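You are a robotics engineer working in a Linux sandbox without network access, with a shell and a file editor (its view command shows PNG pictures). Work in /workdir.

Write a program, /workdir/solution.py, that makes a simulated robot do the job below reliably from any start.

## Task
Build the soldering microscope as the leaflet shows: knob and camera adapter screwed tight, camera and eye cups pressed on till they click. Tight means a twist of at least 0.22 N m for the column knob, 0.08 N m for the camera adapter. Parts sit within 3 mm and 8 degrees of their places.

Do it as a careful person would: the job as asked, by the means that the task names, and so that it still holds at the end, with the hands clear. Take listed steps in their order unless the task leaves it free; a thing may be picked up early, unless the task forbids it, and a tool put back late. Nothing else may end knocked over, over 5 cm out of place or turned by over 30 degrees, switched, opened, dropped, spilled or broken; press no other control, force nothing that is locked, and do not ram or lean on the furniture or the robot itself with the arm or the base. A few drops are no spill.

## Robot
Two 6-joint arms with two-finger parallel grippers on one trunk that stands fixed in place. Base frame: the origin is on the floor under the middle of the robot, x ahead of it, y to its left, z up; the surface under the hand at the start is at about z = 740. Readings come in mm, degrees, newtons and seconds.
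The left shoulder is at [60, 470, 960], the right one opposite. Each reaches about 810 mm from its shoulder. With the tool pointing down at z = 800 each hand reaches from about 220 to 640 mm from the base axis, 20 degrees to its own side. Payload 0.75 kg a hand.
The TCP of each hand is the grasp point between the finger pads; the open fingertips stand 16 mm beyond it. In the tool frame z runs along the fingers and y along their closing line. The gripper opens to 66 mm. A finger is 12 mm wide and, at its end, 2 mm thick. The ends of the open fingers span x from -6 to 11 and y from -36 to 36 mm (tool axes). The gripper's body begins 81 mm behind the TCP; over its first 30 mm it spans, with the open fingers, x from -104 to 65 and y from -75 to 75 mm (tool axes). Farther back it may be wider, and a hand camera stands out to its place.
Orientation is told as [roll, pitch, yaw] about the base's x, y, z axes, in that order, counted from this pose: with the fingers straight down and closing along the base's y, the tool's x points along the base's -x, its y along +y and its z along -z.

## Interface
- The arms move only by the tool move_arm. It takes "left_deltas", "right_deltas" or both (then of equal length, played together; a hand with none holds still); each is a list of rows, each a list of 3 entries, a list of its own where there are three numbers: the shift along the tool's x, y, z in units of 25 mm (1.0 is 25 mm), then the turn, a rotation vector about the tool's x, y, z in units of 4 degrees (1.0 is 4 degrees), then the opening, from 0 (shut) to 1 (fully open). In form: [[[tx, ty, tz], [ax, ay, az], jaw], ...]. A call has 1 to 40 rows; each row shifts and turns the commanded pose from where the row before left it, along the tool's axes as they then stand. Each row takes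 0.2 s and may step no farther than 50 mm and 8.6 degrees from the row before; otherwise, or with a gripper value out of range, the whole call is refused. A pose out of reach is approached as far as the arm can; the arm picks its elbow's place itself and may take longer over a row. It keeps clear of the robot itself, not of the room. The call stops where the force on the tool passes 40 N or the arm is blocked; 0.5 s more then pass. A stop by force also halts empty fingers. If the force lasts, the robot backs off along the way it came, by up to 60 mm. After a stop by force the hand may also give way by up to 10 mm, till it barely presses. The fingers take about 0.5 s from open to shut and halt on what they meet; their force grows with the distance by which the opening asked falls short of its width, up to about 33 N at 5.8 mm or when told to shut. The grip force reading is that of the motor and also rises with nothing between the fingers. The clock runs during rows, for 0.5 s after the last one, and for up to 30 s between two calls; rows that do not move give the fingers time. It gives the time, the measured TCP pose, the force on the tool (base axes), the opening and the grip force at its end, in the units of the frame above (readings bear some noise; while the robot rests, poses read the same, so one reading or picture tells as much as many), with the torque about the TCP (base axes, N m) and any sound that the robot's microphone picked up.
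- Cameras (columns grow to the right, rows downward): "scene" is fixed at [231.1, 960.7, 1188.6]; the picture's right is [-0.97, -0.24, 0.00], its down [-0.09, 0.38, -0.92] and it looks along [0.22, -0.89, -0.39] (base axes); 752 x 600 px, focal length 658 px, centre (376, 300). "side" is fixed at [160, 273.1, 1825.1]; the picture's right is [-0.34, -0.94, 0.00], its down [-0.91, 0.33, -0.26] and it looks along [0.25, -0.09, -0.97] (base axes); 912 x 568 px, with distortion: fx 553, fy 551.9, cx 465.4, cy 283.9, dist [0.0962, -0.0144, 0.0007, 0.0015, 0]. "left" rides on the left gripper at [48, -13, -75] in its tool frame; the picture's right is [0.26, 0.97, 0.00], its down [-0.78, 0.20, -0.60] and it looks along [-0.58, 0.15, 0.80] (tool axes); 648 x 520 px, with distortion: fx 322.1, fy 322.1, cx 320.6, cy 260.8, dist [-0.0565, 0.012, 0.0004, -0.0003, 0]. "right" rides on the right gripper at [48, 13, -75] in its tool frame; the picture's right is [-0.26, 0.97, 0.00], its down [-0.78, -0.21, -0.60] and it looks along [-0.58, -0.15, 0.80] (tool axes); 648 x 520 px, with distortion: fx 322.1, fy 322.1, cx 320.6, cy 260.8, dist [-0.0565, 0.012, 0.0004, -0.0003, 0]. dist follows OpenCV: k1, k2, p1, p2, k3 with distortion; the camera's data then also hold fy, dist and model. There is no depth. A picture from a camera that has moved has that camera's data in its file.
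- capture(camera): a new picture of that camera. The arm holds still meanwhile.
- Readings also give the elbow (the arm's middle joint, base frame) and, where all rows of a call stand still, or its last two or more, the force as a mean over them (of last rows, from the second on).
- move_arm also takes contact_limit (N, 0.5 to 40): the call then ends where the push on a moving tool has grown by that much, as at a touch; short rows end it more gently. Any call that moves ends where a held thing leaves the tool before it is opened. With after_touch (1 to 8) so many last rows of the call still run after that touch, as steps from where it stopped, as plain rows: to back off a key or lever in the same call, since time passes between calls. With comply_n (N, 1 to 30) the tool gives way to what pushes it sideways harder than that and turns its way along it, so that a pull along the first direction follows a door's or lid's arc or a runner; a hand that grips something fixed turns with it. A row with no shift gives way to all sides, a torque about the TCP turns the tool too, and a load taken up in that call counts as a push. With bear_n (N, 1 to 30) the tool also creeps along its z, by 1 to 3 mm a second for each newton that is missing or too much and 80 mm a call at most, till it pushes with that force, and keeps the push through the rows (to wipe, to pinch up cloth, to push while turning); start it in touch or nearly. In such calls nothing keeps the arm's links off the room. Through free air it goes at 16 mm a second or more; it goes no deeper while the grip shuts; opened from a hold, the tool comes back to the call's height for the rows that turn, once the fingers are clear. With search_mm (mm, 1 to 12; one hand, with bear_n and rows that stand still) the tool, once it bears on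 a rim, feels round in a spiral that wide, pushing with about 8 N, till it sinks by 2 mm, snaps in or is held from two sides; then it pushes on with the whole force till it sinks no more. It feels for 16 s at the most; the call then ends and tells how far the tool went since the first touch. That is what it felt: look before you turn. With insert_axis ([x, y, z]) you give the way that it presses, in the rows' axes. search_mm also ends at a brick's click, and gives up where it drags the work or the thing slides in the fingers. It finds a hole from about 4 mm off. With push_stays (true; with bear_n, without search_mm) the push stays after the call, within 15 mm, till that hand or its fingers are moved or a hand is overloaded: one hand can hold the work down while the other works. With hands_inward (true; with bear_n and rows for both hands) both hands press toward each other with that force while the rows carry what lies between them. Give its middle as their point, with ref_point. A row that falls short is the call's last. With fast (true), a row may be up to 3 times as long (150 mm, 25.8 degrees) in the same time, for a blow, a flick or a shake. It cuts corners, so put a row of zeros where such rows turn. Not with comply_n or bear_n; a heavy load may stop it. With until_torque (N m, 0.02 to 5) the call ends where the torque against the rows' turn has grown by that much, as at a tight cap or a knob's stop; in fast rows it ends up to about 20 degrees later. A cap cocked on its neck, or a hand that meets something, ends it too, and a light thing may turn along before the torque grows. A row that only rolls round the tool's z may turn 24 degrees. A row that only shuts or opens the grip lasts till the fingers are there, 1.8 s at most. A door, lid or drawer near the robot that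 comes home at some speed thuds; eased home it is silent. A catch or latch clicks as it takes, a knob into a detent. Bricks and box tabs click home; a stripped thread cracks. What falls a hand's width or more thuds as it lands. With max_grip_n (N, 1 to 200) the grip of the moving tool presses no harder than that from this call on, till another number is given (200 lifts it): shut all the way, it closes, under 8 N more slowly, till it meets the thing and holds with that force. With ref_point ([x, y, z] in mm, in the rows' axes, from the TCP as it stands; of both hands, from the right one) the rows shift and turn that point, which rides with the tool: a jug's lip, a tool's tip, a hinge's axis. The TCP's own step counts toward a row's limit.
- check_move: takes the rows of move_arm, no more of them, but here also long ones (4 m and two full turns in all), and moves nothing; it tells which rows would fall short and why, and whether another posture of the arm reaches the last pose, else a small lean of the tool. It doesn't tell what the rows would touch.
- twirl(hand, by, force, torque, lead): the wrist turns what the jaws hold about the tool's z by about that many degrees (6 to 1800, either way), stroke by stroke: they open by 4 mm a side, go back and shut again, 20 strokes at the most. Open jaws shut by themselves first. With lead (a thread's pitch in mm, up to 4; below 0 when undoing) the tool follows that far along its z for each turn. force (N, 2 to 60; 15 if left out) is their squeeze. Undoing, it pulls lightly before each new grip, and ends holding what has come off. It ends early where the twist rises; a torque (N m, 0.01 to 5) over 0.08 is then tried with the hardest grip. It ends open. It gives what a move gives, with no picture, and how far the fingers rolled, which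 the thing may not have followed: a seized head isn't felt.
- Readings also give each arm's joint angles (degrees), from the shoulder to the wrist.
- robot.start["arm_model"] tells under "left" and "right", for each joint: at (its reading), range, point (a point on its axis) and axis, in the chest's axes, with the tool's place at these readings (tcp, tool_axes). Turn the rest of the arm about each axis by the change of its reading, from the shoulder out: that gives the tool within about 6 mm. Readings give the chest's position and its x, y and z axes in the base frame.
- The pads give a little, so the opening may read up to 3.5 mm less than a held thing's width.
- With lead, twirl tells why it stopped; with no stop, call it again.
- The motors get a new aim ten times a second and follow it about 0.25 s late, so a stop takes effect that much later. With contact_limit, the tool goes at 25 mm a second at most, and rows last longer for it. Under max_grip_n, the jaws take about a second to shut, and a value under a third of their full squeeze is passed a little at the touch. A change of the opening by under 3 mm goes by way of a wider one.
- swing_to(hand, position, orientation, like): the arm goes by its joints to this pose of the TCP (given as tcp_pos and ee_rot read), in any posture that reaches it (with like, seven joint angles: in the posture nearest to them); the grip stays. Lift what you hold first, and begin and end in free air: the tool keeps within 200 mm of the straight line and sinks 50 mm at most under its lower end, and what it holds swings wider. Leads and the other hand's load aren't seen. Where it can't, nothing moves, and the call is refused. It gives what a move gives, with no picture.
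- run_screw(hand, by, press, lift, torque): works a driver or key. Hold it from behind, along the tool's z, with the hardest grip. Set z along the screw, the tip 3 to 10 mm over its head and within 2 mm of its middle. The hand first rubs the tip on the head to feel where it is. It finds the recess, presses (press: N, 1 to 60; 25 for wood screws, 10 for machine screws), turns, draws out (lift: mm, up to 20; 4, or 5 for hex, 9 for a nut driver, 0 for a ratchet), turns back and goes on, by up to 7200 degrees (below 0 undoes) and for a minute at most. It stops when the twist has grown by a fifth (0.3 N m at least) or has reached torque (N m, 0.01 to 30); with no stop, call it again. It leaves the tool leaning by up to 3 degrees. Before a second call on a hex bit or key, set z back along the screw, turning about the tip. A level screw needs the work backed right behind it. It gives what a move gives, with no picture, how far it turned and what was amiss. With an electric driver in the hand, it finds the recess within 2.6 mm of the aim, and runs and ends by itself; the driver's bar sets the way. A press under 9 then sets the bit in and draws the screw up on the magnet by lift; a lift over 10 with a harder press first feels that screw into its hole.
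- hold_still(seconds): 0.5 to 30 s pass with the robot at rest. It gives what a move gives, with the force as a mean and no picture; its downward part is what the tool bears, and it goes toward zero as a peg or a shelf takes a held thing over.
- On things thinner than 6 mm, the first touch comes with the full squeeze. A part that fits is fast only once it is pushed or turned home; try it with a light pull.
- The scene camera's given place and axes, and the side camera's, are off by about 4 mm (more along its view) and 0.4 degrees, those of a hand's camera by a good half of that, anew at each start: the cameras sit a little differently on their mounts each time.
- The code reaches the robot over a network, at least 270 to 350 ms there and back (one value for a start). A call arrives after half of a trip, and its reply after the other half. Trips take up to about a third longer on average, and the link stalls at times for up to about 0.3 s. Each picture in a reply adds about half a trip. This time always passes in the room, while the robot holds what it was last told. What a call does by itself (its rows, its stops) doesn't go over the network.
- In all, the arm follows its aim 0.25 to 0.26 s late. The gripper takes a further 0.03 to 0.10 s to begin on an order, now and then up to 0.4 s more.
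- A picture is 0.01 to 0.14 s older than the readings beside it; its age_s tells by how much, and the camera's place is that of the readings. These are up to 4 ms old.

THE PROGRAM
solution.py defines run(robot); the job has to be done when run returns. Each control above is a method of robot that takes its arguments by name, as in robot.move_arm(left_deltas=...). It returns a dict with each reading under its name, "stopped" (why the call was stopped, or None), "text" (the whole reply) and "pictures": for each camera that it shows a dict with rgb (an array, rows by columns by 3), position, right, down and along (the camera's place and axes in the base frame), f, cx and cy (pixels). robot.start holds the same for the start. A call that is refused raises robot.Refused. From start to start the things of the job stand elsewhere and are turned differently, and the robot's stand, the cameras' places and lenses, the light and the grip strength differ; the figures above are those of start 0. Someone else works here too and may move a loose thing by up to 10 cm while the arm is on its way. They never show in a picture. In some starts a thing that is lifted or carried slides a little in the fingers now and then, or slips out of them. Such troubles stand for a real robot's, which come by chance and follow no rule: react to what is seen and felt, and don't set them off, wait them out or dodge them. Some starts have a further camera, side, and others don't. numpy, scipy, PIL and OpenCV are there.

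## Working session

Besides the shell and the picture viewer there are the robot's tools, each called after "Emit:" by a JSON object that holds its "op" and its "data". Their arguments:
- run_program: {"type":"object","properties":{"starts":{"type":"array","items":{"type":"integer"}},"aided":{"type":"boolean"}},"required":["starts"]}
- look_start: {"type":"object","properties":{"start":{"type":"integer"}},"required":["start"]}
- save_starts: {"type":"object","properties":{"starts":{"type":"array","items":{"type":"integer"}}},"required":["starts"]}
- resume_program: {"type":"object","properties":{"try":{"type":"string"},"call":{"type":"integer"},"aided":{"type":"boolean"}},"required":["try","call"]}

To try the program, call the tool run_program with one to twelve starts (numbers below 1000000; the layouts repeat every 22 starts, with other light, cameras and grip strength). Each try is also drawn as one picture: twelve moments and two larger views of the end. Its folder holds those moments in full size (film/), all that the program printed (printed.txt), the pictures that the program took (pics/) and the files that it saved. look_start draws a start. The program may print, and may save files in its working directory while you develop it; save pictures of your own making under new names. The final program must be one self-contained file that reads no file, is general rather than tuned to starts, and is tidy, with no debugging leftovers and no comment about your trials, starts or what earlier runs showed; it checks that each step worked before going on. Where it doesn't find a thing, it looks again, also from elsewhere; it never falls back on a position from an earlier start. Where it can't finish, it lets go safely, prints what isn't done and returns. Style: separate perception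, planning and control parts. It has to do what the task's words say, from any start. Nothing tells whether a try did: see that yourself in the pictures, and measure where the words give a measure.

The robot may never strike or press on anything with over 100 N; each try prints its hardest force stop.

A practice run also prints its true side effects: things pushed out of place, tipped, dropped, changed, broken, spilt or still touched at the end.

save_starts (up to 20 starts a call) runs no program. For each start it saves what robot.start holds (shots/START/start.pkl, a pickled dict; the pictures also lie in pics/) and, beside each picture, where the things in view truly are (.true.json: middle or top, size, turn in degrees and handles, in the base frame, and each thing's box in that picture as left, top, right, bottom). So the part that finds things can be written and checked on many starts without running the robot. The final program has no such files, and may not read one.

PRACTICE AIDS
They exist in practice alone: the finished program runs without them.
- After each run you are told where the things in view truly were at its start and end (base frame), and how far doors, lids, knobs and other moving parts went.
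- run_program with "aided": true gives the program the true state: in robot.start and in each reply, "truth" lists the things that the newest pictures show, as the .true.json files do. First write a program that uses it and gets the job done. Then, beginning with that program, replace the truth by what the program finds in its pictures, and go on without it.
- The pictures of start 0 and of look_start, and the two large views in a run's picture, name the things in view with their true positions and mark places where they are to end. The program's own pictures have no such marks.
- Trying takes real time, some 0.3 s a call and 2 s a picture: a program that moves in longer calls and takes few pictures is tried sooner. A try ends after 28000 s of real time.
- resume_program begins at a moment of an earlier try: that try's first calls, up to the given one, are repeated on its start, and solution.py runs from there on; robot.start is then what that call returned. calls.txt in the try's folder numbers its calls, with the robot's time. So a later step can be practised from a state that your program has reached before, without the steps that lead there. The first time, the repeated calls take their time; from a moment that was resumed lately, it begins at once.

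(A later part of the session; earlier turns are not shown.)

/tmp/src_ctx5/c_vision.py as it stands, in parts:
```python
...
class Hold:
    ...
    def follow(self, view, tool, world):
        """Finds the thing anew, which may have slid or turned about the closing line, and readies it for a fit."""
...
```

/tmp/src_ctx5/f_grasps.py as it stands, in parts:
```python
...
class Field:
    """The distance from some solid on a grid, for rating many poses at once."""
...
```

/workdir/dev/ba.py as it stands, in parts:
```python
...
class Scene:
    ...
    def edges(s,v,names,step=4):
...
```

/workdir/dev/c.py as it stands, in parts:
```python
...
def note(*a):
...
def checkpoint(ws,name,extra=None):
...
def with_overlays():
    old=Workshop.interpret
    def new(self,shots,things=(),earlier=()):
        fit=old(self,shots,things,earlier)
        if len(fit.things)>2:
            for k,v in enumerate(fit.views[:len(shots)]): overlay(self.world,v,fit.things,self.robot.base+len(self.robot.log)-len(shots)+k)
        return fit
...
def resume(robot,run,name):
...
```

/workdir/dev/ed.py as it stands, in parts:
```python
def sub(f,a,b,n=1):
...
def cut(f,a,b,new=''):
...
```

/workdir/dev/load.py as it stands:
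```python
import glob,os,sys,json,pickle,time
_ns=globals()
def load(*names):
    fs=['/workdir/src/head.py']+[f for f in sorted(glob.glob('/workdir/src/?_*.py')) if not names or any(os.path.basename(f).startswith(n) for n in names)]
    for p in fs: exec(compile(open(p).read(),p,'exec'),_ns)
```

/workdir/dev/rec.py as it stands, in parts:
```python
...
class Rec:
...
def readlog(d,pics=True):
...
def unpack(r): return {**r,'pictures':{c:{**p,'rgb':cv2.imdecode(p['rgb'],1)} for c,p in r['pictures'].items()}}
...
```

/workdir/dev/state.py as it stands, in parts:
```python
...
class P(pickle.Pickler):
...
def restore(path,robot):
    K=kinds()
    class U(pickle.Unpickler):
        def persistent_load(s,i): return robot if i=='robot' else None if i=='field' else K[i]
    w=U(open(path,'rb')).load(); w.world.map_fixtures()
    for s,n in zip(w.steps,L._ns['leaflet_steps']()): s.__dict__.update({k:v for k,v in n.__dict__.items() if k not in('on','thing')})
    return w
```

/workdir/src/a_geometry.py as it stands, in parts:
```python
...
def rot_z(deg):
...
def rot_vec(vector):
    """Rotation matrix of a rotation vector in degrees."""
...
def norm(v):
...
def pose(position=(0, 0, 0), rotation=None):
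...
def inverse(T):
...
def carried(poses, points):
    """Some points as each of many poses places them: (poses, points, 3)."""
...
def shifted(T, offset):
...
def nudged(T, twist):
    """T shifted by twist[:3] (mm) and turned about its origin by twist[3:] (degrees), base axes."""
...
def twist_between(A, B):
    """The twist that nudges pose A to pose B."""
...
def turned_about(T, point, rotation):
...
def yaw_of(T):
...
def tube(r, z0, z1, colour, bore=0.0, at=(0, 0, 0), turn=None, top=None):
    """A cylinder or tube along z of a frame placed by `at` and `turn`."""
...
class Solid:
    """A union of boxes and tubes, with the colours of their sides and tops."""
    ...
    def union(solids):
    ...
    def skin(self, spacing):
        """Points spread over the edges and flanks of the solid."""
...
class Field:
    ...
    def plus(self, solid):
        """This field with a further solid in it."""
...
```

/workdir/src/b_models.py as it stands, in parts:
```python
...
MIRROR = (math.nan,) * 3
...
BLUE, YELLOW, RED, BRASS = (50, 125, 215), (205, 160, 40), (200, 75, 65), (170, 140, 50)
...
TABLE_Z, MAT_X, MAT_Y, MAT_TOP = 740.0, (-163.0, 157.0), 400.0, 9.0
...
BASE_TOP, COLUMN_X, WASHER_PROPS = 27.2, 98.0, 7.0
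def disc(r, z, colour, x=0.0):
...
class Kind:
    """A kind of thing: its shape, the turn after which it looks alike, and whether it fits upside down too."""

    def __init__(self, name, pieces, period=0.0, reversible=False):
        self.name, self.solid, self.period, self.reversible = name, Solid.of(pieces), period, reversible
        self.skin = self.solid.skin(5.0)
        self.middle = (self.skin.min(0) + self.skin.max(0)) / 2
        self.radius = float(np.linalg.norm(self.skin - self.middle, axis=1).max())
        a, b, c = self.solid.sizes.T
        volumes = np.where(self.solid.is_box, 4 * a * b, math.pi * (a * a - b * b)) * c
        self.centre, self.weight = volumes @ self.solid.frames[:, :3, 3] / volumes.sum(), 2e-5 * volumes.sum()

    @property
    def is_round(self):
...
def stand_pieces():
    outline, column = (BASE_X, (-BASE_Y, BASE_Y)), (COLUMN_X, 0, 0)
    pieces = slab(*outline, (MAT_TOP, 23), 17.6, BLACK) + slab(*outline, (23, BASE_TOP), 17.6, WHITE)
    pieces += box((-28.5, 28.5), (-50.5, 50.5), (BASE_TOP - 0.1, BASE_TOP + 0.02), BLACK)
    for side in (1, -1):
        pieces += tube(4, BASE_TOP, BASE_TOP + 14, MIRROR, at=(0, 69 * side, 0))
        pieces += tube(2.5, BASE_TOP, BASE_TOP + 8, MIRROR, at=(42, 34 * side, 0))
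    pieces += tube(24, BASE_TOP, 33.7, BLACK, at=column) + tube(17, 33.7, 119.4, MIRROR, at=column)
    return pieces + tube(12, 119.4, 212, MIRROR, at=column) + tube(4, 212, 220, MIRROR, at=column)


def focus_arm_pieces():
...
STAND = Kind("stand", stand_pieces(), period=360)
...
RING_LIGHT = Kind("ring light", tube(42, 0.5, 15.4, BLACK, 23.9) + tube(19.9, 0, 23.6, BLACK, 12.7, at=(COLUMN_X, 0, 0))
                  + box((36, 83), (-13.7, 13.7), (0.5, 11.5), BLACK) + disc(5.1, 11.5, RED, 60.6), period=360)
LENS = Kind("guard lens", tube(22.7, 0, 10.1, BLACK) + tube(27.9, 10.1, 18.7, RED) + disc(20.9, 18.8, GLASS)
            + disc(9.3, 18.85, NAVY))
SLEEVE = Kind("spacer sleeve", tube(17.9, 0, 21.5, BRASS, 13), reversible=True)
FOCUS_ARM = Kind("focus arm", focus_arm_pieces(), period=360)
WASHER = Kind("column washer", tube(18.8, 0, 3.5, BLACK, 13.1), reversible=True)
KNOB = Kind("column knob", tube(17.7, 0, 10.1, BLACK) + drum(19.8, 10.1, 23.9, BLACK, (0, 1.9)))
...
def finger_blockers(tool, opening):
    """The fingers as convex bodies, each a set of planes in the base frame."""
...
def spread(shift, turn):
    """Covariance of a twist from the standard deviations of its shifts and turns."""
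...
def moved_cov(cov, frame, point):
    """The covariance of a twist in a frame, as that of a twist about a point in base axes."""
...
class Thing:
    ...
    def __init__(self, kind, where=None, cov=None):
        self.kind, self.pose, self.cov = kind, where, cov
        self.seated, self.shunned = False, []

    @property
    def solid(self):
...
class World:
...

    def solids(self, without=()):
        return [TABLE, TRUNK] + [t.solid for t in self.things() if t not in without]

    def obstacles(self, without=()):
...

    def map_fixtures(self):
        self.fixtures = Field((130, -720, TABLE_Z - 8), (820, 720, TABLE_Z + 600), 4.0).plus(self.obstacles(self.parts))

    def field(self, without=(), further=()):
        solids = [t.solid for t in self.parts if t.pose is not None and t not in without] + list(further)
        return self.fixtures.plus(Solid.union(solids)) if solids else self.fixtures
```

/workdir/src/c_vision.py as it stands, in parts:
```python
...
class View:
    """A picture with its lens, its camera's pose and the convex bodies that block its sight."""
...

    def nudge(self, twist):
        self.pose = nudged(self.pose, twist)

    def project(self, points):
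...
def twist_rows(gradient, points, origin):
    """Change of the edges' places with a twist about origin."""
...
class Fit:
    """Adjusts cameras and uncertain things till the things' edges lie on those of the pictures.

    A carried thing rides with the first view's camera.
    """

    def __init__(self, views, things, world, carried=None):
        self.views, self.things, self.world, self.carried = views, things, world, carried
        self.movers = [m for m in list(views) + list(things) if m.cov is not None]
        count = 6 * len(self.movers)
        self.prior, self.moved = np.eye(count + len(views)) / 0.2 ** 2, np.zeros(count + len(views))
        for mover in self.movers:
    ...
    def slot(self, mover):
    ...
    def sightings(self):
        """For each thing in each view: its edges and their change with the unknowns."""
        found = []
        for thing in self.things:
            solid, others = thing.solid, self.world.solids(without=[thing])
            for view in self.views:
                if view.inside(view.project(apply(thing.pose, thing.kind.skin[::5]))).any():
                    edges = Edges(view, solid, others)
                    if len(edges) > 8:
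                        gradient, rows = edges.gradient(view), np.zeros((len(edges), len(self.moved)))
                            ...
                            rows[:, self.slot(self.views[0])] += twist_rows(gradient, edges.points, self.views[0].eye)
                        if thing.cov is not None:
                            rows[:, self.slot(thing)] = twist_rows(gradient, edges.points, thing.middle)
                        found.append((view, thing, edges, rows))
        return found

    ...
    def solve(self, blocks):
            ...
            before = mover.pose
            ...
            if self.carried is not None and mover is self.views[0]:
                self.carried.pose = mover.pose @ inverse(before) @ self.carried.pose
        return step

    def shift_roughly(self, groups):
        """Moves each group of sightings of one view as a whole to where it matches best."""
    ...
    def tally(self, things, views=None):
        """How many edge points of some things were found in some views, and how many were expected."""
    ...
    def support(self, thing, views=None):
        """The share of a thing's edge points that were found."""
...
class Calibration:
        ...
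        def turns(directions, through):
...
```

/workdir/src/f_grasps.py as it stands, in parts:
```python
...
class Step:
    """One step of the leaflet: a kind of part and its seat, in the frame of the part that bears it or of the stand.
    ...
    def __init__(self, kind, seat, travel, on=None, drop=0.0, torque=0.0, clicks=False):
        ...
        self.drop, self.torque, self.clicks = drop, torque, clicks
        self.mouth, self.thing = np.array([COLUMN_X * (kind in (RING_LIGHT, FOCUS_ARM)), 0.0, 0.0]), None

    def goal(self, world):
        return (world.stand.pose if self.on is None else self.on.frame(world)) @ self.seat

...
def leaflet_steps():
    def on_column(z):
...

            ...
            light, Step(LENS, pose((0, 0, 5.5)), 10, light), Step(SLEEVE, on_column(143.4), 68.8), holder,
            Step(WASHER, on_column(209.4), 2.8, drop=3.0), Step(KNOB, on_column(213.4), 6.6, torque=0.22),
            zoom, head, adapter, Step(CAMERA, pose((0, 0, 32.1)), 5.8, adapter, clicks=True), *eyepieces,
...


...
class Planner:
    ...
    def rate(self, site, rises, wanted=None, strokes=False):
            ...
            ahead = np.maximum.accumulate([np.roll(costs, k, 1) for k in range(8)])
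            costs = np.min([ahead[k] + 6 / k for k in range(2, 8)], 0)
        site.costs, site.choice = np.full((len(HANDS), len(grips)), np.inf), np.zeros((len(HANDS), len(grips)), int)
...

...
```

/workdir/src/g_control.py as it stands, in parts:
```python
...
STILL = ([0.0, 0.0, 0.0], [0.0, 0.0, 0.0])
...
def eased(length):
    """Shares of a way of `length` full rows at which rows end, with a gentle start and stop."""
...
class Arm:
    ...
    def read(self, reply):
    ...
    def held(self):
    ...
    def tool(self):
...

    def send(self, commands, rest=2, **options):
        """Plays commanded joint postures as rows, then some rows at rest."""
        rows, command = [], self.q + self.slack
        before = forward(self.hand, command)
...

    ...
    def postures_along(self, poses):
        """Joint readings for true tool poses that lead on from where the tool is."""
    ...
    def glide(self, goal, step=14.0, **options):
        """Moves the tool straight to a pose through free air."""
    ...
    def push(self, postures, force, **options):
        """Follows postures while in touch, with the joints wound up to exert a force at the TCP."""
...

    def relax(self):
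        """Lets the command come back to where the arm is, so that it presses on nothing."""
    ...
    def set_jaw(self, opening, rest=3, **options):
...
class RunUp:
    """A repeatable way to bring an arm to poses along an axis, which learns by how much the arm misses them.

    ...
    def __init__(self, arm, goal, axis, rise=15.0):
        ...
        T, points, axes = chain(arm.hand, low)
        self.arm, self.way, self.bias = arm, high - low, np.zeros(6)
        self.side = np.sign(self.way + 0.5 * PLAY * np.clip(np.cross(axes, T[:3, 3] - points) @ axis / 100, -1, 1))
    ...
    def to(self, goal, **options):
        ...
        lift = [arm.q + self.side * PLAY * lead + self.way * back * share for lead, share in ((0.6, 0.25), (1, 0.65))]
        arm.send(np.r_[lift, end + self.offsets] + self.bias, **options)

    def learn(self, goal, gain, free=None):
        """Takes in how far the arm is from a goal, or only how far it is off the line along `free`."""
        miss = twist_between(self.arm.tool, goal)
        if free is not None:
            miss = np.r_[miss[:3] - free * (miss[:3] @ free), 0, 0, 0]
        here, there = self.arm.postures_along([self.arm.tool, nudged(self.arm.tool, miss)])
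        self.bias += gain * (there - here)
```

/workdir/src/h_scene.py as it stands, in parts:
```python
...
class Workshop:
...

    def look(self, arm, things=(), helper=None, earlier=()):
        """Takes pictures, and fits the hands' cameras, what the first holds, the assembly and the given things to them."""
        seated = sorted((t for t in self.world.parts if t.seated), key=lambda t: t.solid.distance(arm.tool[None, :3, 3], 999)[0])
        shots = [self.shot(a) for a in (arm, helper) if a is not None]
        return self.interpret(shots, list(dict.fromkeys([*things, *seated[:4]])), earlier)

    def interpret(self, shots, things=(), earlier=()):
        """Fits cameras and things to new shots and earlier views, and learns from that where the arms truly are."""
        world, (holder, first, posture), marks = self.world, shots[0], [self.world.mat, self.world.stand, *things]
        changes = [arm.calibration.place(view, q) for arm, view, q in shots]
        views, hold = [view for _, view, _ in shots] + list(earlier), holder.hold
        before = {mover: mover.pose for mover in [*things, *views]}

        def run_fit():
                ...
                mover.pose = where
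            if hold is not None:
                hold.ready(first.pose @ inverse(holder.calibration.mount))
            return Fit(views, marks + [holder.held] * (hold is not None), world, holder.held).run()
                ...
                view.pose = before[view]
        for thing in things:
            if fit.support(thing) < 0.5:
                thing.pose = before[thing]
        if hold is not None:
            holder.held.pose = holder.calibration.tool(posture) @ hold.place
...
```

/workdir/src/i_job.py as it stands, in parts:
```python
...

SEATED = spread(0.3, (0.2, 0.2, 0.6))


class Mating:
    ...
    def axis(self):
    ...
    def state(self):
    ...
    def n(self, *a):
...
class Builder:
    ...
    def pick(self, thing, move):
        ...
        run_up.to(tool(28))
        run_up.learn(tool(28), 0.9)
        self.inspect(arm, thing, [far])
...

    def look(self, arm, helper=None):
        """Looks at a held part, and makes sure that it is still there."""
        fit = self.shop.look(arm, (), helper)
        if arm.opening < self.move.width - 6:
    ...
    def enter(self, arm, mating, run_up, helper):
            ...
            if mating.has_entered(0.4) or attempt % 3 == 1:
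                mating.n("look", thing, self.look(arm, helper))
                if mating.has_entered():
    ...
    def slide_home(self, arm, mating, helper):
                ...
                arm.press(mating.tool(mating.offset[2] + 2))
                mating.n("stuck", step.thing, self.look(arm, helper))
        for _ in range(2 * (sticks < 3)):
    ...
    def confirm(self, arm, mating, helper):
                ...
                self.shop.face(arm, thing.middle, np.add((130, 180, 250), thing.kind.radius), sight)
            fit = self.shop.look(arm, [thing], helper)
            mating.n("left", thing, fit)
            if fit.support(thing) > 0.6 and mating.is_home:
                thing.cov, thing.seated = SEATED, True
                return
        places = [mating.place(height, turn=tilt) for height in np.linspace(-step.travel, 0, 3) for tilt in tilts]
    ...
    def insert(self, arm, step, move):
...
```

```bash
cd /workdir/dev; python v.py 025_start0 80 93 104 151 -g; python - <<'E'
from c import *
B=readlog('/workdir/runs/025_start0')
print(B[2][2]['truth'][0] if isinstance(B[2][2]['truth'],list) else B[2][2]['truth'].keys())
print([ (i+78,l) for i,r in enumerate(B) for l in r[2].get('text','').splitlines() if l.startswith('heard')])
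E
```

```text
{'name': 'blue stage plate', 'centre': [357.0, 371.0, 753.0], 'size': [100.0, 56.0, 9.0], 'yaw': 28.0, 'tilt': 0, 'foot_top_z': [749.0, 758.0]}
[]
```

View /workdir/view/a.png

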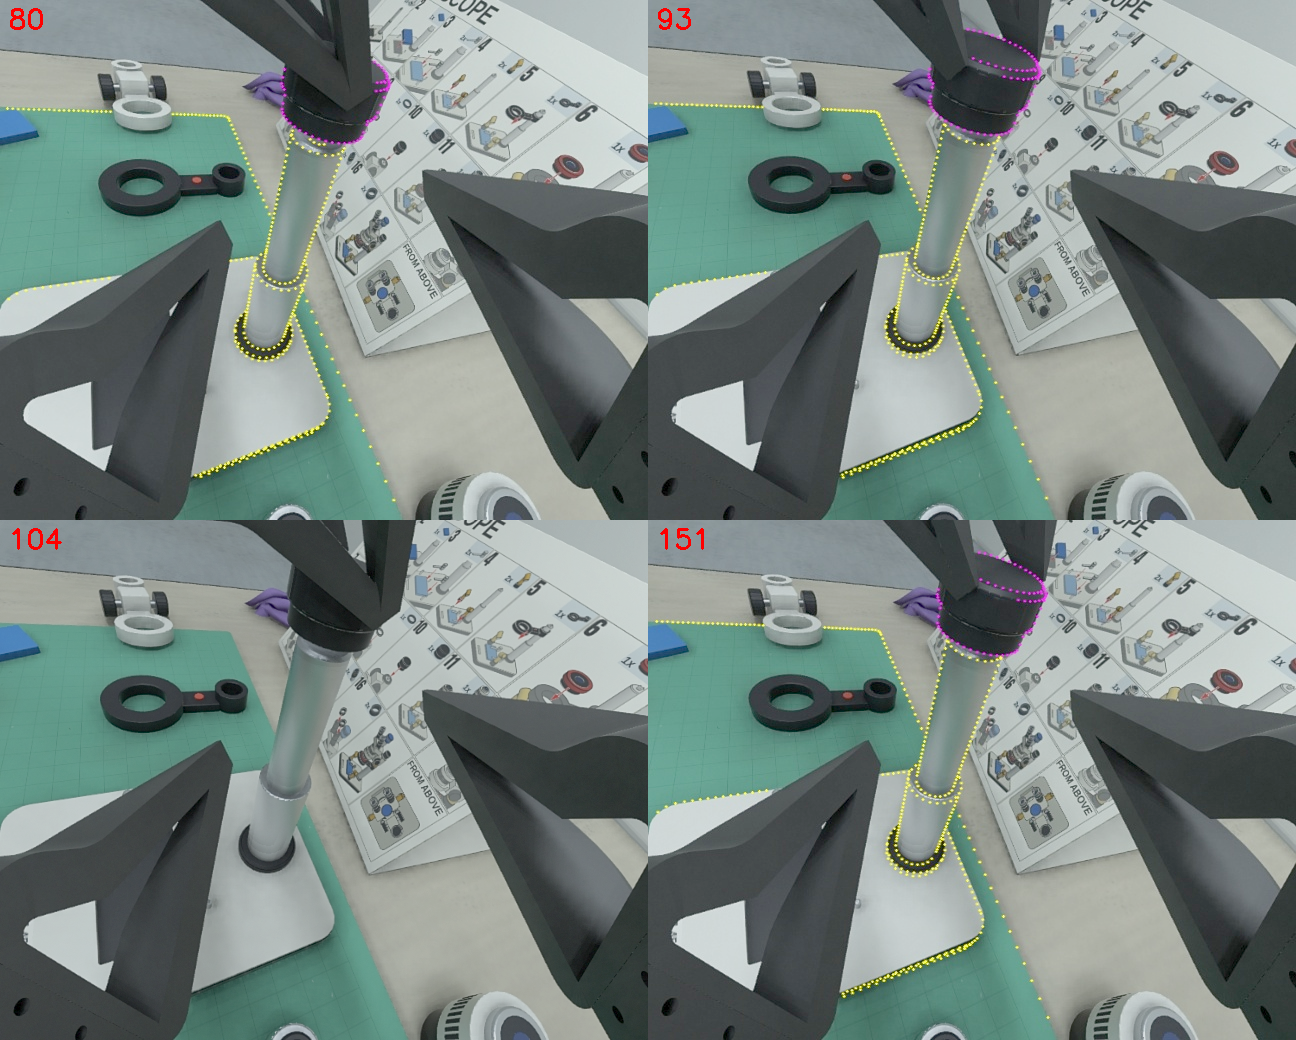

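```bash
cd /workdir/dev; cat > o6.py <<'E'
from c import *
for run,calls in (('024_start0',(75,78,82,86)),('025_start0',(80,88,93,97,100,104,107,113,119,125,131,137,143,149))):
    d='/workdir/runs/'+run; base=int(open(d+'/base.txt').read().split()[0]); L=readlog(d)
    b=state.restore('/workdir/runs/024_start0/state_10hover.pk',None); w=b.world; h=b.extra[1]; S0=w.stand.pose.copy()
    for c in calls:
        v=View(unpack(L[c-base][2])['pictures'][h.hand]); v.pose=h.tool@h.calibration.mount; v.cov=spread(1,.3)
        v.blockers=finger_blockers(inverse(h.calibration.mount),h.opening)
        w.stand.cov=spread((3,3,.01),(.01,.01,1.5)); ths=[w.mat,w.stand]+[t for t in w.parts if t.kind in(RING_LIGHT,FOCUS_ARM,ZOOM,PLATE)]
        for t in ths[2:]: t.cov=None
        f=Fit([v],ths,w).run(); print(run,c,twist_between(S0@pose((98,0,0)),w.stand.pose@pose((98,0,0))),f.tally([w.stand]),f.tally([w.mat]))
E
python o6.py
```

```text
024_start0 75 [ 0.24 -0.22 -0.   -0.    0.    0.14] [204 260] [77 78]
024_start0 78 [ 0.21 -0.2  -0.   -0.    0.    0.2 ] [203 260] [76 78]
024_start0 82 [ 0.24 -0.22 -0.   -0.    0.    0.12] [194 260] [75 77]
024_start0 86 [ 1.01  2.36 -0.   -0.    0.    0.95] [200 260] [77 78]
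025_start0 80 [ 0.11 -0.19 -0.   -0.    0.    0.16] [202 260] [76 78]
025_start0 88 [ 1.24  3.43 -0.   -0.    0.    1.25] [202 260] [76 78]
025_start0 93 [ 1.24  3.46 -0.   -0.    0.    1.24] [194 260] [75 78]
025_start0 97 [ 1.26  3.42 -0.   -0.    0.    1.24] [197 260] [76 78]
025_start0 100 [ 1.21  3.44 -0.   -0.    0.    1.27] [193 260] [76 78]
025_start0 104 [ 1.17  3.34 -0.01 -0.    0.    1.24] [202 260] [75 78]
025_start0 107 [ 1.3   3.38 -0.01 -0.    0.    1.24] [206 260] [75 78]
025_start0 113 [ 1.36  3.29 -0.01 -0.    0.    1.26] [196 260] [76 78]
025_start0 119 [ 1.31  3.35 -0.01 -0.    0.    1.26] [201 260] [76 78]
025_start0 125 [ 1.37  3.29 -0.01 -0.    0.    1.26] [197 260] [76 78]
025_start0 131 [ 1.4   3.13 -0.01 -0.    0.01  1.2 ] [198 260] [76 78]
025_start0 137 [ 1.5   3.07 -0.01 -0.    0.01  1.21] [193 260] [76 78]
025_start0 143 [ 1.45  3.04 -0.01 -0.    0.01  1.17] [198 260] [76 78]
025_start0 149 [ 1.52  2.96 -0.01 -0.    0.01  1.18] [193 260] [76 78]
```

```bash
cd /workdir
python - <<'E'
import sys; sys.path.insert(0,'dev')
from ed import *
sub('src/g_control.py',"self.arm, self.way, self.bias = arm, high - low, np.zeros(6)","self.arm, self.way = arm, high - low")
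sub('src/g_control.py',"arm.send(np.r_[lift, end + self.offsets] + self.bias, **options)","arm.send(np.r_[lift, end + self.offsets], **options)")
cut('src/g_control.py','''    def learn(self, goal''',None,'')
sub('src/g_control.py','''A repeatable way to bring an arm to poses along an axis, which learns by how much the arm misses them.''','''A repeatable way to bring an arm to poses along an axis.''')
sub('src/g_control.py','''    def relax(self):''','''    def learn(self, goal, gain, free=None):
        """Corrects the slack by how far the arm has missed a goal, or only the line through it along `free`."""
        miss = twist_between(self.tool, goal)
        if free is not None:
            miss = np.r_[miss[:3] - free * (miss[:3] @ free), 0, 0, 0]
        here, there = self.postures_along([self.tool, nudged(self.tool, miss)])
        self.slack = self.slack - gain * (there - here)

    def relax(self):''')
sub('src/g_control.py','''    def send(self, commands, rest=2, **options):
        """Plays commanded joint postures as rows, then some rows at rest."""
        rows, command = [], self.q + self.slack''','''    def send(self, commands, rest=2, wait=0, **options):
        """Plays commanded joint postures as rows, with some rows at rest before and after."""
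        rows, command = [STILL] * wait, self.q + self.slack''')
sub('src/i_job.py','run_up.learn(','arm.learn(',9)
sub('src/b_models.py','tube(4, 212, 220, MIRROR, at=column)','tube(4, 212, 218.8, MIRROR, at=column)')
sub('src/f_grasps.py','Step(KNOB, on_column(213.4), 6.6, torque=0.22)','Step(KNOB, on_column(213.4), 5.3, torque=0.22)')
sub('src/f_grasps.py','ahead[k] + 6 / k','ahead[k] + 14 / k - 2')
# stand tracking
sub('src/c_vision.py','''    A carried thing rides with the first view's camera.''','''    A carried thing rides with the first view's camera, and seated things ride with the stand.''')
sub('src/c_vision.py','''                        if thing.cov is not None:
                            rows[:, self.slot(thing)] = twist_rows(gradient, edges.points, thing.middle)
''','''                        for mover in (thing, self.world.stand)[:1 + thing.seated]:
                            if mover in self.movers:
                                rows[:, self.slot(mover)] = twist_rows(gradient, edges.points, mover.middle)
''')
sub('src/c_vision.py','''                self.carried.pose = mover.pose @ inverse(before) @ self.carried.pose
''','''                self.carried.pose = mover.pose @ inverse(before) @ self.carried.pose
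            for thing in self.world.seated() if mover is self.world.stand else ():
                thing.pose = mover.pose @ inverse(before) @ thing.pose
''')
sub('src/b_models.py','''    def solids(self, without=()):''','''    def seated(self):
        return [t for t in self.parts if t.seated]

    def solids(self, without=()):''')
sub('src/b_models.py','''    def map_fixtures(self):
        self.fixtures = Field((130, -720, TABLE_Z - 8), (820, 720, TABLE_Z + 600), 4.0).plus(self.obstacles(self.parts))

    def field(self, without=(), further=()):
        solids = [t.solid for t in self.parts if t.pose is not None and t not in without] + list(further)
        return self.fixtures.plus(Solid.union(solids)) if solids else self.fixtures''','''    def doubt_stand(self, shift):
        """Lets the next fit shift the stand, which may have slid on the mat."""
        self.stand.cov = spread((shift, shift, 0), (0, 0, shift / 2))

    def map_fixtures(self):
        fixtures = self.obstacles([self.stand, *self.parts])
        self.fixtures = Field((130, -720, TABLE_Z - 8), (820, 720, TABLE_Z + 600), 4.0).plus(fixtures)

    def field(self, without=(), further=()):
        solids = [t.solid for t in [self.stand, *self.parts] if t.pose is not None and t not in without]
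        return self.fixtures.plus(Solid.union(solids + list(further)))''')
sub('src/h_scene.py',"seated = sorted((t for t in self.world.parts if t.seated), key=","seated = sorted(self.world.seated(), key=")
sub('src/h_scene.py',"before = {mover: mover.pose for mover in [*things, *views]}","before = {mover: mover.pose for mover in [world.stand, *world.seated(), *things, *views]}")
sub('src/h_scene.py','''        for thing in things:
            if fit.support(thing) < 0.5:
                thing.pose = before[thing]
''','''        if fit.support(world.stand) < 0.5:
            world.put_stand(before[world.stand])
        elif fit.tally([world.stand])[0] > 60:
            world.stand.cov = None
        for thing in things:
            if fit.support(thing) < 0.5:
                thing.pose = (world.stand.pose @ inverse(before[world.stand]) if thing.seated else pose()) @ before[thing]
''')
sub('src/b_models.py','''    def doubt_stand(''','''    def put_stand(self, where):
        """Moves the stand with all that sits on it."""
        change = where @ inverse(self.stand.pose)
        for thing in [self.stand, *self.seated()]:
            thing.pose = change @ thing.pose

    def doubt_stand(''')
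sub('src/c_vision.py','''            for thing in self.world.seated() if mover is self.world.stand else ():
                thing.pose = mover.pose @ inverse(before) @ thing.pose
''','''            if mover is self.world.stand:
                where, mover.pose = mover.pose, before
                self.world.put_stand(where)
''')
E
grep -n "cov is None\|cov is not None" src/*.py
```

```text
src/c_vision.py:246:        self.movers = [m for m in list(views) + list(things) if m.cov is not None]
src/c_vision.py:271:                        if view.cov is not None:
src/c_vision.py:308:                rolls = np.arange(-6, 6.1, 2) if reach > 25 and group[0][1].cov is None else (0.0,)
src/c_vision.py:321:            groups = [[s for s in found if s[0] is view and s[1].cov is None] for view in self.views]
src/c_vision.py:324:            if self.shift_roughly([[s] for s in found if s[1].cov is not None]):
```

```bash
cd /workdir; python - <<'E'
import sys; sys.path.insert(0,'dev')
from ed import *
sub('src/c_vision.py','''            if mover is self.world.stand:
                where, mover.pose = mover.pose, before
                self.world.put_stand(where)
''','')
sub('src/c_vision.py',"and seated things ride with the stand.","and a seated thing with what bears it.")
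sub('src/c_vision.py',"for mover in (thing, self.world.stand)[:1 + thing.seated]:","for mover in thing.stack:")
cut('src/b_models.py','''    def put_stand(''','''    def map_fixtures''','''    def steady(self, shaken):
        """Lets the stand and the seated parts be fitted anew; after a touch they may have slid or turned."""
        self.stand.cov = spread((1, 1, 0), (0, 0, 0.5)) if shaken else None
        for thing in self.seated():
            play = spread(0.3, (0.2, 0.2, 2.0 if shaken else 0.4))
            thing.cov = moved_cov(play, thing.pose @ pose(thing.kind.mouth), thing.middle)

''')
sub('src/b_models.py','''        self.seated, self.shunned = False, []
''','''        self.bearer, self.riders, self.shunned = None, [], []

    @property
    def seated(self):
        return self.bearer is not None

    @property
    def stack(self):
        """The thing and all that bears it."""
        return [self] + (self.bearer.stack if self.seated else [])
''')
sub('src/b_models.py','''    def nudge(self, twist):
        self.pose = shifted(turned_about(self.pose, self.middle, rot_vec(twist[3:])), twist[:3])
''','''    def move_to(self, where):
        for rider in self.riders:
            rider.move_to(where @ inverse(self.pose) @ rider.pose)
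        self.pose = where

    def nudge(self, twist):
        self.move_to(shifted(turned_about(self.pose, self.middle, rot_vec(twist[3:])), twist[:3]))

    def seat_on(self, bearer):
        self.bearer = bearer
        bearer.riders.append(self)
''')
sub('src/b_models.py','''    """A kind of thing: its shape, the turn after which it looks alike, and whether it fits upside down too."""

    def __init__(self, name, pieces, period=0.0, reversible=False):
        self.name, self.solid, self.period, self.reversible = name, Solid.of(pieces), period, reversible
        self.skin = self.solid.skin(5.0)''','''    """A kind of thing: its shape, the turn after which it looks alike, whether it fits upside down too, and where."""

    def __init__(self, name, pieces, period=0.0, reversible=False, mouth=(0, 0, 0)):
        self.name, self.solid, self.period, self.reversible = name, Solid.of(pieces), period, reversible
        self.mouth, self.skin = np.array(mouth, float), self.solid.skin(5.0)''')
sub('src/b_models.py',"disc(5.1, 11.5, RED, 60.6), period=360)","disc(5.1, 11.5, RED, 60.6),\n                  period=360, mouth=(COLUMN_X, 0, 0))")
sub('src/b_models.py',"focus_arm_pieces(), period=360)","focus_arm_pieces(), period=360, mouth=(COLUMN_X, 0, 0))")
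sub('src/f_grasps.py',"self.mouth, self.thing = np.array([COLUMN_X * (kind in (RING_LIGHT, FOCUS_ARM)), 0.0, 0.0]), None","self.mouth, self.thing = kind.mouth, None")
sub('src/f_grasps.py','''    def goal(self, world):''','''    def bearer(self, world):
        return world.stand if self.on is None else self.on.thing

    def goal(self, world):''')
cut('src/h_scene.py','''        if fit.support(world.stand) < 0.5:''','''        if hold is not None:
            holder.held.pose''','''        for thing in [world.stand, *things]:
            if fit.support(thing) < 0.5:
                thing.move_to((thing.bearer.pose @ inverse(before[thing.bearer]) if thing.seated else pose()) @ before[thing])
''')
sub('src/h_scene.py','''    def look(self, arm, things=(), helper=None, earlier=()):''','''    def look(self, arm, things=(), helper=None, earlier=(), shaken=False):''')
sub('src/h_scene.py','''        return self.interpret(shots, list(dict.fromkeys([*things, *seated[:4]])), earlier)

    def interpret(self, shots, things=(), earlier=()):''','''        return self.interpret(shots, list(dict.fromkeys([*things, *seated[:4]])), earlier, shaken)

    def interpret(self, shots, things=(), earlier=(), shaken=False):''')
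sub('src/h_scene.py','''        changes = [arm.calibration.place''','''        world.steady(shaken)
        changes = [arm.calibration.place''')
sub('src/i_job.py',"thing.cov, thing.seated = SEATED, True\n                return","return thing.seat_on(step.bearer(self.world))")
sub('src/i_job.py',"SEATED = spread(0.3, (0.2, 0.2, 0.6))\n\n","")
sub('src/i_job.py',"def look(self, arm, helper=None):","def look(self, arm, helper=None, shaken=False):")
sub('src/i_job.py',"fit = self.shop.look(arm, (), helper)","fit = self.shop.look(arm, (), helper, shaken=shaken)")
sub('src/i_job.py','mating.n("look", thing, self.look(arm, helper))','mating.n("look", thing, self.look(arm, helper, True))')
sub('src/i_job.py','mating.n("stuck", step.thing, self.look(arm, helper))','mating.n("stuck", step.thing, self.look(arm, helper, True))')
sub('src/i_job.py','fit = self.shop.look(arm, [thing], helper)','fit = self.shop.look(arm, [thing], helper, shaken=True)')
sub('dev/c.py','''    def new(self,shots,things=(),earlier=()):
        fit=old(self,shots,things,earlier)''','''    def new(self,shots,*a,**k):
        fit=old(self,shots,*a,**k)''')
sub('dev/state.py',"w=U(open(path,'rb')).load(); w.world.map_fixtures()","""w=U(open(path,'rb')).load()
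    for t in [w.world.mat,w.world.stand,w.world.leaflet]+w.world.parts:
        if 'bearer' not in t.__dict__: t.bearer,t.riders=None,[]
    w.world.map_fixtures()""")
E
cat > solution.py <<'E'
import sys; sys.path.insert(0,'/workdir/dev')
from c import *
with_overlays()
def run(robot):
    b=resume(robot,'024_start0','10hover')
    m,helper,run_up=b.extra; arm=b.arms[b.move.hand]; knob=arm.held; arm.slack=arm.slack-run_up.bias; S0=b.world.stand.pose
    def tr():
        t=Rec.current.truth
        return [(x['centre'],x.get('yaw')) for x in t if 'knob' in x['name']]
    for k in range(4):
        run_up.to(m.tool(4)); m.n('hop'); miss=m.offset; arm.learn(m.tool(4),.6)
        if norm(miss[:2])<.6: break
    m.n('look',knob,b.look(arm,helper),tr())
    run_up.to(m.tool(-1.5)); m.n('touch')
    def arc(h,a,z,step=4): return arm.postures_along([m.tool(h,turn=rot_z(a+(z-a)*s)) for s in eased(abs(z-a)/step)])
    arm.push(arc(-1,0,-50),-2*m.axis); m.n('turn',arm.torque*100)
    m.n('look',knob,b.look(arm,helper,True),tr(),twist_between(S0,b.world.stand.pose))
    turned=50; at=-50
    def back(h):
        arm.jaw=54/66; arm.follow(arc(h,at,10,7),wait=1); miss=m.offset-[0,0,h]
        if norm(miss)>2.5: m.n('far'); arm.glide(m.tool(h,turn=rot_z(10)))
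        arm.jaw=0
    for s in range(36):
        h=-1.25*turned/360; back(h)
        arm.push(arc(h,10,-50,6),0*m.axis,wait=1,until_torque=.12); at=yaw_of(m.state); turned+=10-at; m.n('turn',turned,arm.opening,arm.torque*100)
        if s%4==3 or arm.stopped: Rec.current.capture(camera=helper.hand); note(tr())
        if arm.stopped: break
    checkpoint(b,'snug',b.extra)
    back(h); arm.set_jaw(0,3); note(arm.torque*100)
    for a in range(8,-52,-3):
        arm.push(arc(h,a+3,a,2)[1:],0*m.axis); m.n('tight',a,arm.torque*100)
        if a%2: Rec.current.capture(camera=helper.hand); note(tr())
    m.n('look',knob,b.look(arm,helper,True),tr(),twist_between(S0,b.world.stand.pose))
E
```

```text
(no output)
```

Emit:
{"op": "resume_program", "data": {"try": "024_start0", "call": 78, "aided": true}}

```text
start 0: the program ran to its end; ended at 505 s after 100 calls; force stops 0; side effects: ms knob is still touched; picture: runs/026_start0/film.png
truly, at the start (base frame, mm): blue stage plate middle [357.0, 371.0, 753.0], turned 28.0 degrees; stage clip middle [332.0, 176.0, 751.0], turned 105.0 degrees; stage clip middle [326.0, 295.0, 757.0], turned -107.0 degrees; yellow spot lamp middle [375.0, 21.0, 782.0], turned -38.0 degrees; yellow spot lamp middle [478.0, -109.0, 782.0], turned 167.0 degrees; ring light middle [560.0, 255.0, 761.0], turned -90.0 degrees; red guard lens middle [508.0, -192.0, 758.0], turned -90.0 degrees; brass spacer sleeve middle [522.0, -314.0, 760.0], turned 173.0 degrees; focus arm middle [528.0, 455.0, 770.0], turned 8.0 degrees; black column washer middle [372.0, -222.0, 758.0], turned -90.0 degrees; zoom body middle [693.0, -143.0, 779.0], turned -169.0 degrees; prism head middle [642.0, -252.0, 781.0], turned -5.0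 degrees; eyepiece middle [360.0, 113.0, 773.0], turned 1.0 degrees; eyepiece middle [317.0, -50.0, 764.0], turned -147.0 degrees; column knob middle [411.0, -140.0, 761.0], turned -156.0 degrees; camera adapter middle [574.0, -96.0, 768.0], turned -129.0 degrees
truly, at the end (base frame, mm): blue stage plate middle [357.0, 371.0, 753.0], turned 28.0 degrees; stage clip middle [332.0, 176.0, 751.0], turned 105.0 degrees; stage clip middle [326.0, 296.0, 757.0], turned -107.0 degrees; yellow spot lamp middle [375.0, 21.0, 782.0], turned -38.0 degrees; yellow spot lamp middle [478.0, -109.0, 782.0], turned 167.0 degrees; ring light middle [560.0, 255.0, 761.0], turned -90.0 degrees; red guard lens middle [508.0, -192.0, 758.0], turned -90.0 degrees; brass spacer sleeve middle [522.0, -314.0, 760.0], turned 173.0 degrees; focus arm middle [528.0, 455.0, 770.0], turned 8.0 degrees; black column washer middle [372.0, -222.0, 758.0], turned -90.0 degrees; zoom body middle [693.0, -143.0, 779.0], turned -169.0 degrees; prism head middle [642.0, -252.0, 781.0], turned -5.0 degrees; eyepiece middle [360.0, 113.0, 773.0], turned 1.0 degrees; eyepiece middle [317.0, -50.0, 764.0], turned -147.0 degrees; column knob middle [601.0, 40.0, 965.0], turned -99.0 degrees; camera adapter middle [574.0, -96.0, 768.0], turned -129.0 degrees
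```

```bash
cd /workdir; cut -c1-200 runs/026_start0/notes.txt
```

```text
79 hop (0.6 0.8 3.0) h 8.3 (0.2 0.2 0.0) F (2.8 -2.1 2.0)  
80 hop (1.2 0.1 6.9) h 12.2 (-0.1 -0.4 0.4) F (2.3 -0.8 2.5)  
81 hop (-0.4 0.1 2.7) h 8.0 (-0.2 0.2 0.0) F (2.5 -1.8 2.0)  
83 look T(  1 -1  0)[143/165 bg 49/62 | 71/81 bg 287/338] [([601.0, 41.0, 973.0], -99.0)] (-0.1 0.0 2.6) h 7.9 (-0.2 1.3 0.0) F (2.5 -1.8 2.0)  
84 touch (0.4 -0.5 -0.0) h 5.3 (0.1 -0.3 -0.1) F (1.4 -0.9 4.5)  
85 turn (12.0 -52.0 16.0) (0.3 -1.0 -0.4) h 4.9 (0.2 -0.3 -50.3) F (-6.0 1.6 -0.3)  
87 look T(  1  1  0)[152/166 bg 58/84 | 99/111 bg 270/337] [([601.0, 40.0, 970.0], -149.0)] (0.1 0.1 0.0 0.0 0.0 -0.1) (0.2 0.7 -0.6) h 4.7 (-0.2 0.1 -50.3) F (-6.0 1.6 -0.3)  
89 turn 110.2 38.1 (-6.0 9.0 7.0) (1.0 -0.2 2.5) h 7.8 (0.0 -0.4 -50.2) F (3.2 -1.3 -0.4)  
90 far (1.5 0.3 2.5) h 7.8 (-0.1 -0.1 10.4) F (-6.7 7.2 -1.1)  
92 turn 170.7 38.5 (5.0 -19.0 12.0) (0.2 1.0 -6.7) h -1.4 (0.7 0.2 -50.5) F (-3.7 0.4 -4.8)  
93 far (-0.1 0.5 6.0) h 11.3 (-0.1 -0.2 9.7) F (-8.2 9.9 -1.7)  
95 turn 231.0 38.2 (17.0 -35.0 9.0) (0.4 1.1 -4.6) h 0.7 (0.2 -0.1 -50.3) F (-8.4 3.0 -3.7)  
97 turn 291.7 38.2 (26.0 -18.0 6.0) (0.5 1.1 -2.5) h 2.8 (0.3 0.1 -50.7) F (-9.1 5.3 1.2)  
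98 [([601.0, 40.0, 969.0], -32.0)]
100 turn 352.1 38.4 (17.0 1.0 3.0) (0.8 0.3 -0.3) h 5.0 (-0.1 -0.3 -50.4) F (0.4 0.5 2.5)  
102 turn 412.2 38.4 (2.0 -3.0 7.0) (1.1 -0.7 -1.4) h 3.9 (-0.2 -0.2 -50.2) F (-8.1 3.9 0.5)  
103 far (-1.3 0.5 -4.9) h 0.4 (0.2 0.2 9.7) F (-7.9 8.8 -0.9)  
105 turn 472.3 38.1 (15.0 -18.0 8.0) (0.7 0.2 -1.3) h 4.0 (-0.3 -0.4 -50.1) F (-8.7 3.9 -0.1)  
107 turn 532.7 38.5 (11.0 -18.0 10.0) (0.4 1.1 -1.4) h 3.9 (0.2 0.2 -50.3) F (-15.6 9.9 -0.5)  
108 [([601.0, 40.0, 968.0], 85.0)]
110 turn 592.5 38.1 (10.0 -18.0 9.0) (0.8 -0.5 -1.3) h 4.0 (-0.1 -0.4 -49.8) F (-8.3 3.9 -0.1)  
112 turn 653.0 37.9 (13.0 -19.0 12.0) (0.6 0.8 -2.2) h 3.1 (0.3 -0.1 -50.5) F (-11.3 6.2 -0.2)  
114 turn 713.5 38.5 (-5.0 -30.0 4.0) (0.7 0.3 -2.9) h 2.4 (0.5 -0.1 -50.5) F (-9.6 3.8 -3.0)  
116 turn 773.6 38.5 (12.0 -8.0 10.0) (1.1 0.1 -1.6) h 3.7 (0.2 -0.3 -50.1) F (-10.0 4.8 -0.7)  
117 [([601.0, 40.0, 967.0], -158.0)]
119 turn 834.1 38.3 (18.0 -18.0 14.0) (0.5 0.5 -1.3) h 4.0 (0.0 0.0 -50.5) F (-12.0 6.9 0.3)  
121 turn 894.5 38.2 (4.0 -25.0 7.0) (0.8 -0.0 -3.6) h 1.7 (0.2 -0.1 -50.4) F (-10.1 5.3 0.5)  
123 turn 954.7 38.4 (5.0 -11.0 12.0) (1.1 -0.1 -2.3) h 3.0 (-0.3 -0.5 -50.1) F (-9.3 3.5 0.6)  
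125 turn 1014.3 38.2 (-19.0 3.0 11.0) (0.9 -0.9 -2.9) h 2.4 (-0.3 -0.4 -49.6) F (-5.9 0.4 -0.3)  
126 [([601.0, 40.0, 967.0], -39.0)]
128 turn 1074.7 38.0 (11.0 -27.0 7.0) (0.8 0.3 -3.7) h 1.6 (0.3 -0.0 -50.4) F (-12.8 8.0 -0.1)  
130 turn 1134.6 38.3 (-1.0 2.0 8.0) (0.8 -0.1 -4.2) h 1.1 (0.2 -0.0 -49.9) F (-10.5 4.5 -1.1)  
132 turn 1194.7 38.5 (0.0 -13.0 12.0) (1.2 -0.6 -4.0) h 1.3 (0.1 -0.3 -50.1) F (-8.3 3.0 -0.6)  
133 far (0.0 1.0 -6.9) h -1.6 (0.5 0.2 10.1) F (-8.9 10.4 -1.5)  
135 turn 1255.0 38.0 (-8.0 -21.0 11.0) (0.4 0.7 -9.3) h -4.0 (0.7 0.3 -50.3) F (-8.2 2.1 -5.5)  
136 [([601.0, 40.0, 966.0], 79.0)]
137 far (0.4 1.0 -2.1) h 3.2 (0.1 -0.1 9.9) F (-7.2 8.0 -0.7)  
139 turn 1315.4 38.4 (-6.0 -15.0 9.0) (1.1 -0.0 -3.5) h 1.8 (0.2 -0.2 -50.4) F (-10.2 4.5 -0.9)  
141 turn 1375.5 38.3 (-8.0 -14.0 4.0) (0.8 0.4 -5.0) h 0.3 (0.1 -0.2 -50.1) F (-10.9 2.4 -0.7)  
143 turn 1418.1 37.8 (-6.0 5.0 -30.0) (0.5 0.4 -4.5) h 0.8 (0.2 -0.1 -32.6) F (3.7 -0.5 3.4) stopped in row 10 (left hand): the torque grew by the amount asked; the commanded pose is now the measured 
144 [([601.0, 40.0, 965.0], -85.0)]
146 (-1.0 4.0 -20.0)
147 tight 8 (2.0 15.0 22.0) (0.3 -0.1 -5.1) h 0.2 (-0.2 -0.2 8.0) F (9.6 -9.1 2.7)  
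148 tight 5 (0.0 -2.0 31.0) (0.3 -0.2 -5.1) h 0.2 (-0.2 -0.2 5.3) F (9.8 -9.3 1.2)  
149 [([601.0, 40.0, 965.0], -90.0)]
150 tight 2 (15.0 -10.0 35.0) (0.2 -0.1 -5.1) h 0.2 (-0.1 -0.1 2.2) F (8.5 -7.9 1.8)  
151 tight -1 (9.0 3.0 39.0) (0.3 -0.1 -5.2) h 0.1 (-0.2 -0.2 -0.5) F (9.0 -9.3 1.6)  
152 [([601.0, 40.0, 965.0], -96.0)]
153 tight -4 (5.0 4.0 37.0) (0.4 -0.2 -5.2) h 0.1 (-0.1 -0.0 -3.6) F (8.8 -8.7 1.7)  
154 tight -7 (25.0 -5.0 73.0) (-0.1 0.0 -5.3) h 0.0 (-0.4 0.3 -6.6) F (5.3 -7.0 1.8)  
155 [([601.0, 40.0, 965.0], -99.0)]
156 tight -10 (20.0 -6.0 64.0) (-0.7 0.3 -5.4) h -0.1 (-0.2 0.3 -9.6) F (3.6 -4.3 0.2)  
157 tight -13 (11.0 6.0 67.0) (-0.4 0.1 -5.3) h -0.0 (-0.2 0.4 -12.4) F (8.9 -9.1 0.5)  
158 [([601.0, 40.0, 965.0], -99.0)]
159 tight -16 (11.0 3.0 59.0) (-0.4 0.1 -5.3) h -0.0 (-0.3 0.3 -15.7) F (8.1 -7.5 0.9)  
160 tight -19 (3.0 16.0 33.0) (-0.2 0.3 -5.5) h -0.2 (-0.3 0.2 -18.6) F (3.1 -3.5 2.5)  
161 [([601.0, 40.0, 965.0], -99.0)]
162 tight -22 (12.0 -4.0 40.0) (-0.2 0.5 -5.4) h -0.1 (-0.2 0.4 -21.8) F (-10.6 6.3 0.0)  
163 tight -25 (12.0 -14.0 55.0) (-0.2 0.6 -5.6) h -0.3 (-0.3 0.4 -24.7) F (-8.6 5.2 -0.2)  
164 [([601.0, 40.0, 965.0], -99.0)]
165 tight -28 (24.0 19.0 63.0) (-0.3 0.7 -5.4) h -0.1 (-0.3 0.7 -27.6) F (-7.1 3.9 2.5)  
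166 tight -31 (11.0 -5.0 68.0) (-0.4 0.7 -5.4) h -0.1 (-0.5 0.5 -30.6) F (-9.0 3.0 -0.6)  
167 [([601.0, 40.0, 965.0], -99.0)]
168 tight -34 (8.0 -15.0 71.0) (-0.5 0.9 -5.5) h -0.2 (-0.3 0.6 -33.5) F (-9.3 2.9 -0.3)  
169 tight -37 (18.0 -9.0 65.0) (-0.6 1.3 -5.4) h -0.1 (-0.4 0.3 -36.8) F (-10.0 5.0 0.2)  
170 [([601.0, 40.0, 965.0], -99.0)]
171 tight -40 (8.0 8.0 52.0) (-0.4 1.1 -5.4) h -0.1 (-0.3 0.5 -39.7) F (-10.4 6.0 2.4)  
172 tight -43 (8.0 0.0 23.0) (-0.1 1.3 -5.4) h -0.1 (-0.0 0.6 -42.8) F (-11.7 7.1 -0.8)  
173 [([601.0, 40.0, 965.0], -99.0)]
174 tight -46 (20.0 -7.0 52.0) (0.1 1.0 -5.2) h 0.1 (-0.3 0.4 -45.7) F (-12.2 7.7 0.2)  
175 tight -49 (5.0 3.0 64.0) (0.1 1.3 -5.3) h 0.0 (-0.3 0.4 -48.5) F (-11.3 4.8 -1.1)  
176 [([601.0, 40.0, 965.0], -99.0)]
178 look T(  1  1  0)[138/166 bg 45/70 | 92/112 bg 293/337] [([601.0, 40.0, 965.0], -99.0)] (0.1 0.5 0.0 0.0 0.0 -0.1) (0.3 0.3 -5.6) h -0.3 (-0.3 0.4 -48.5) F (-11.3 4.8 -1.1)  
```

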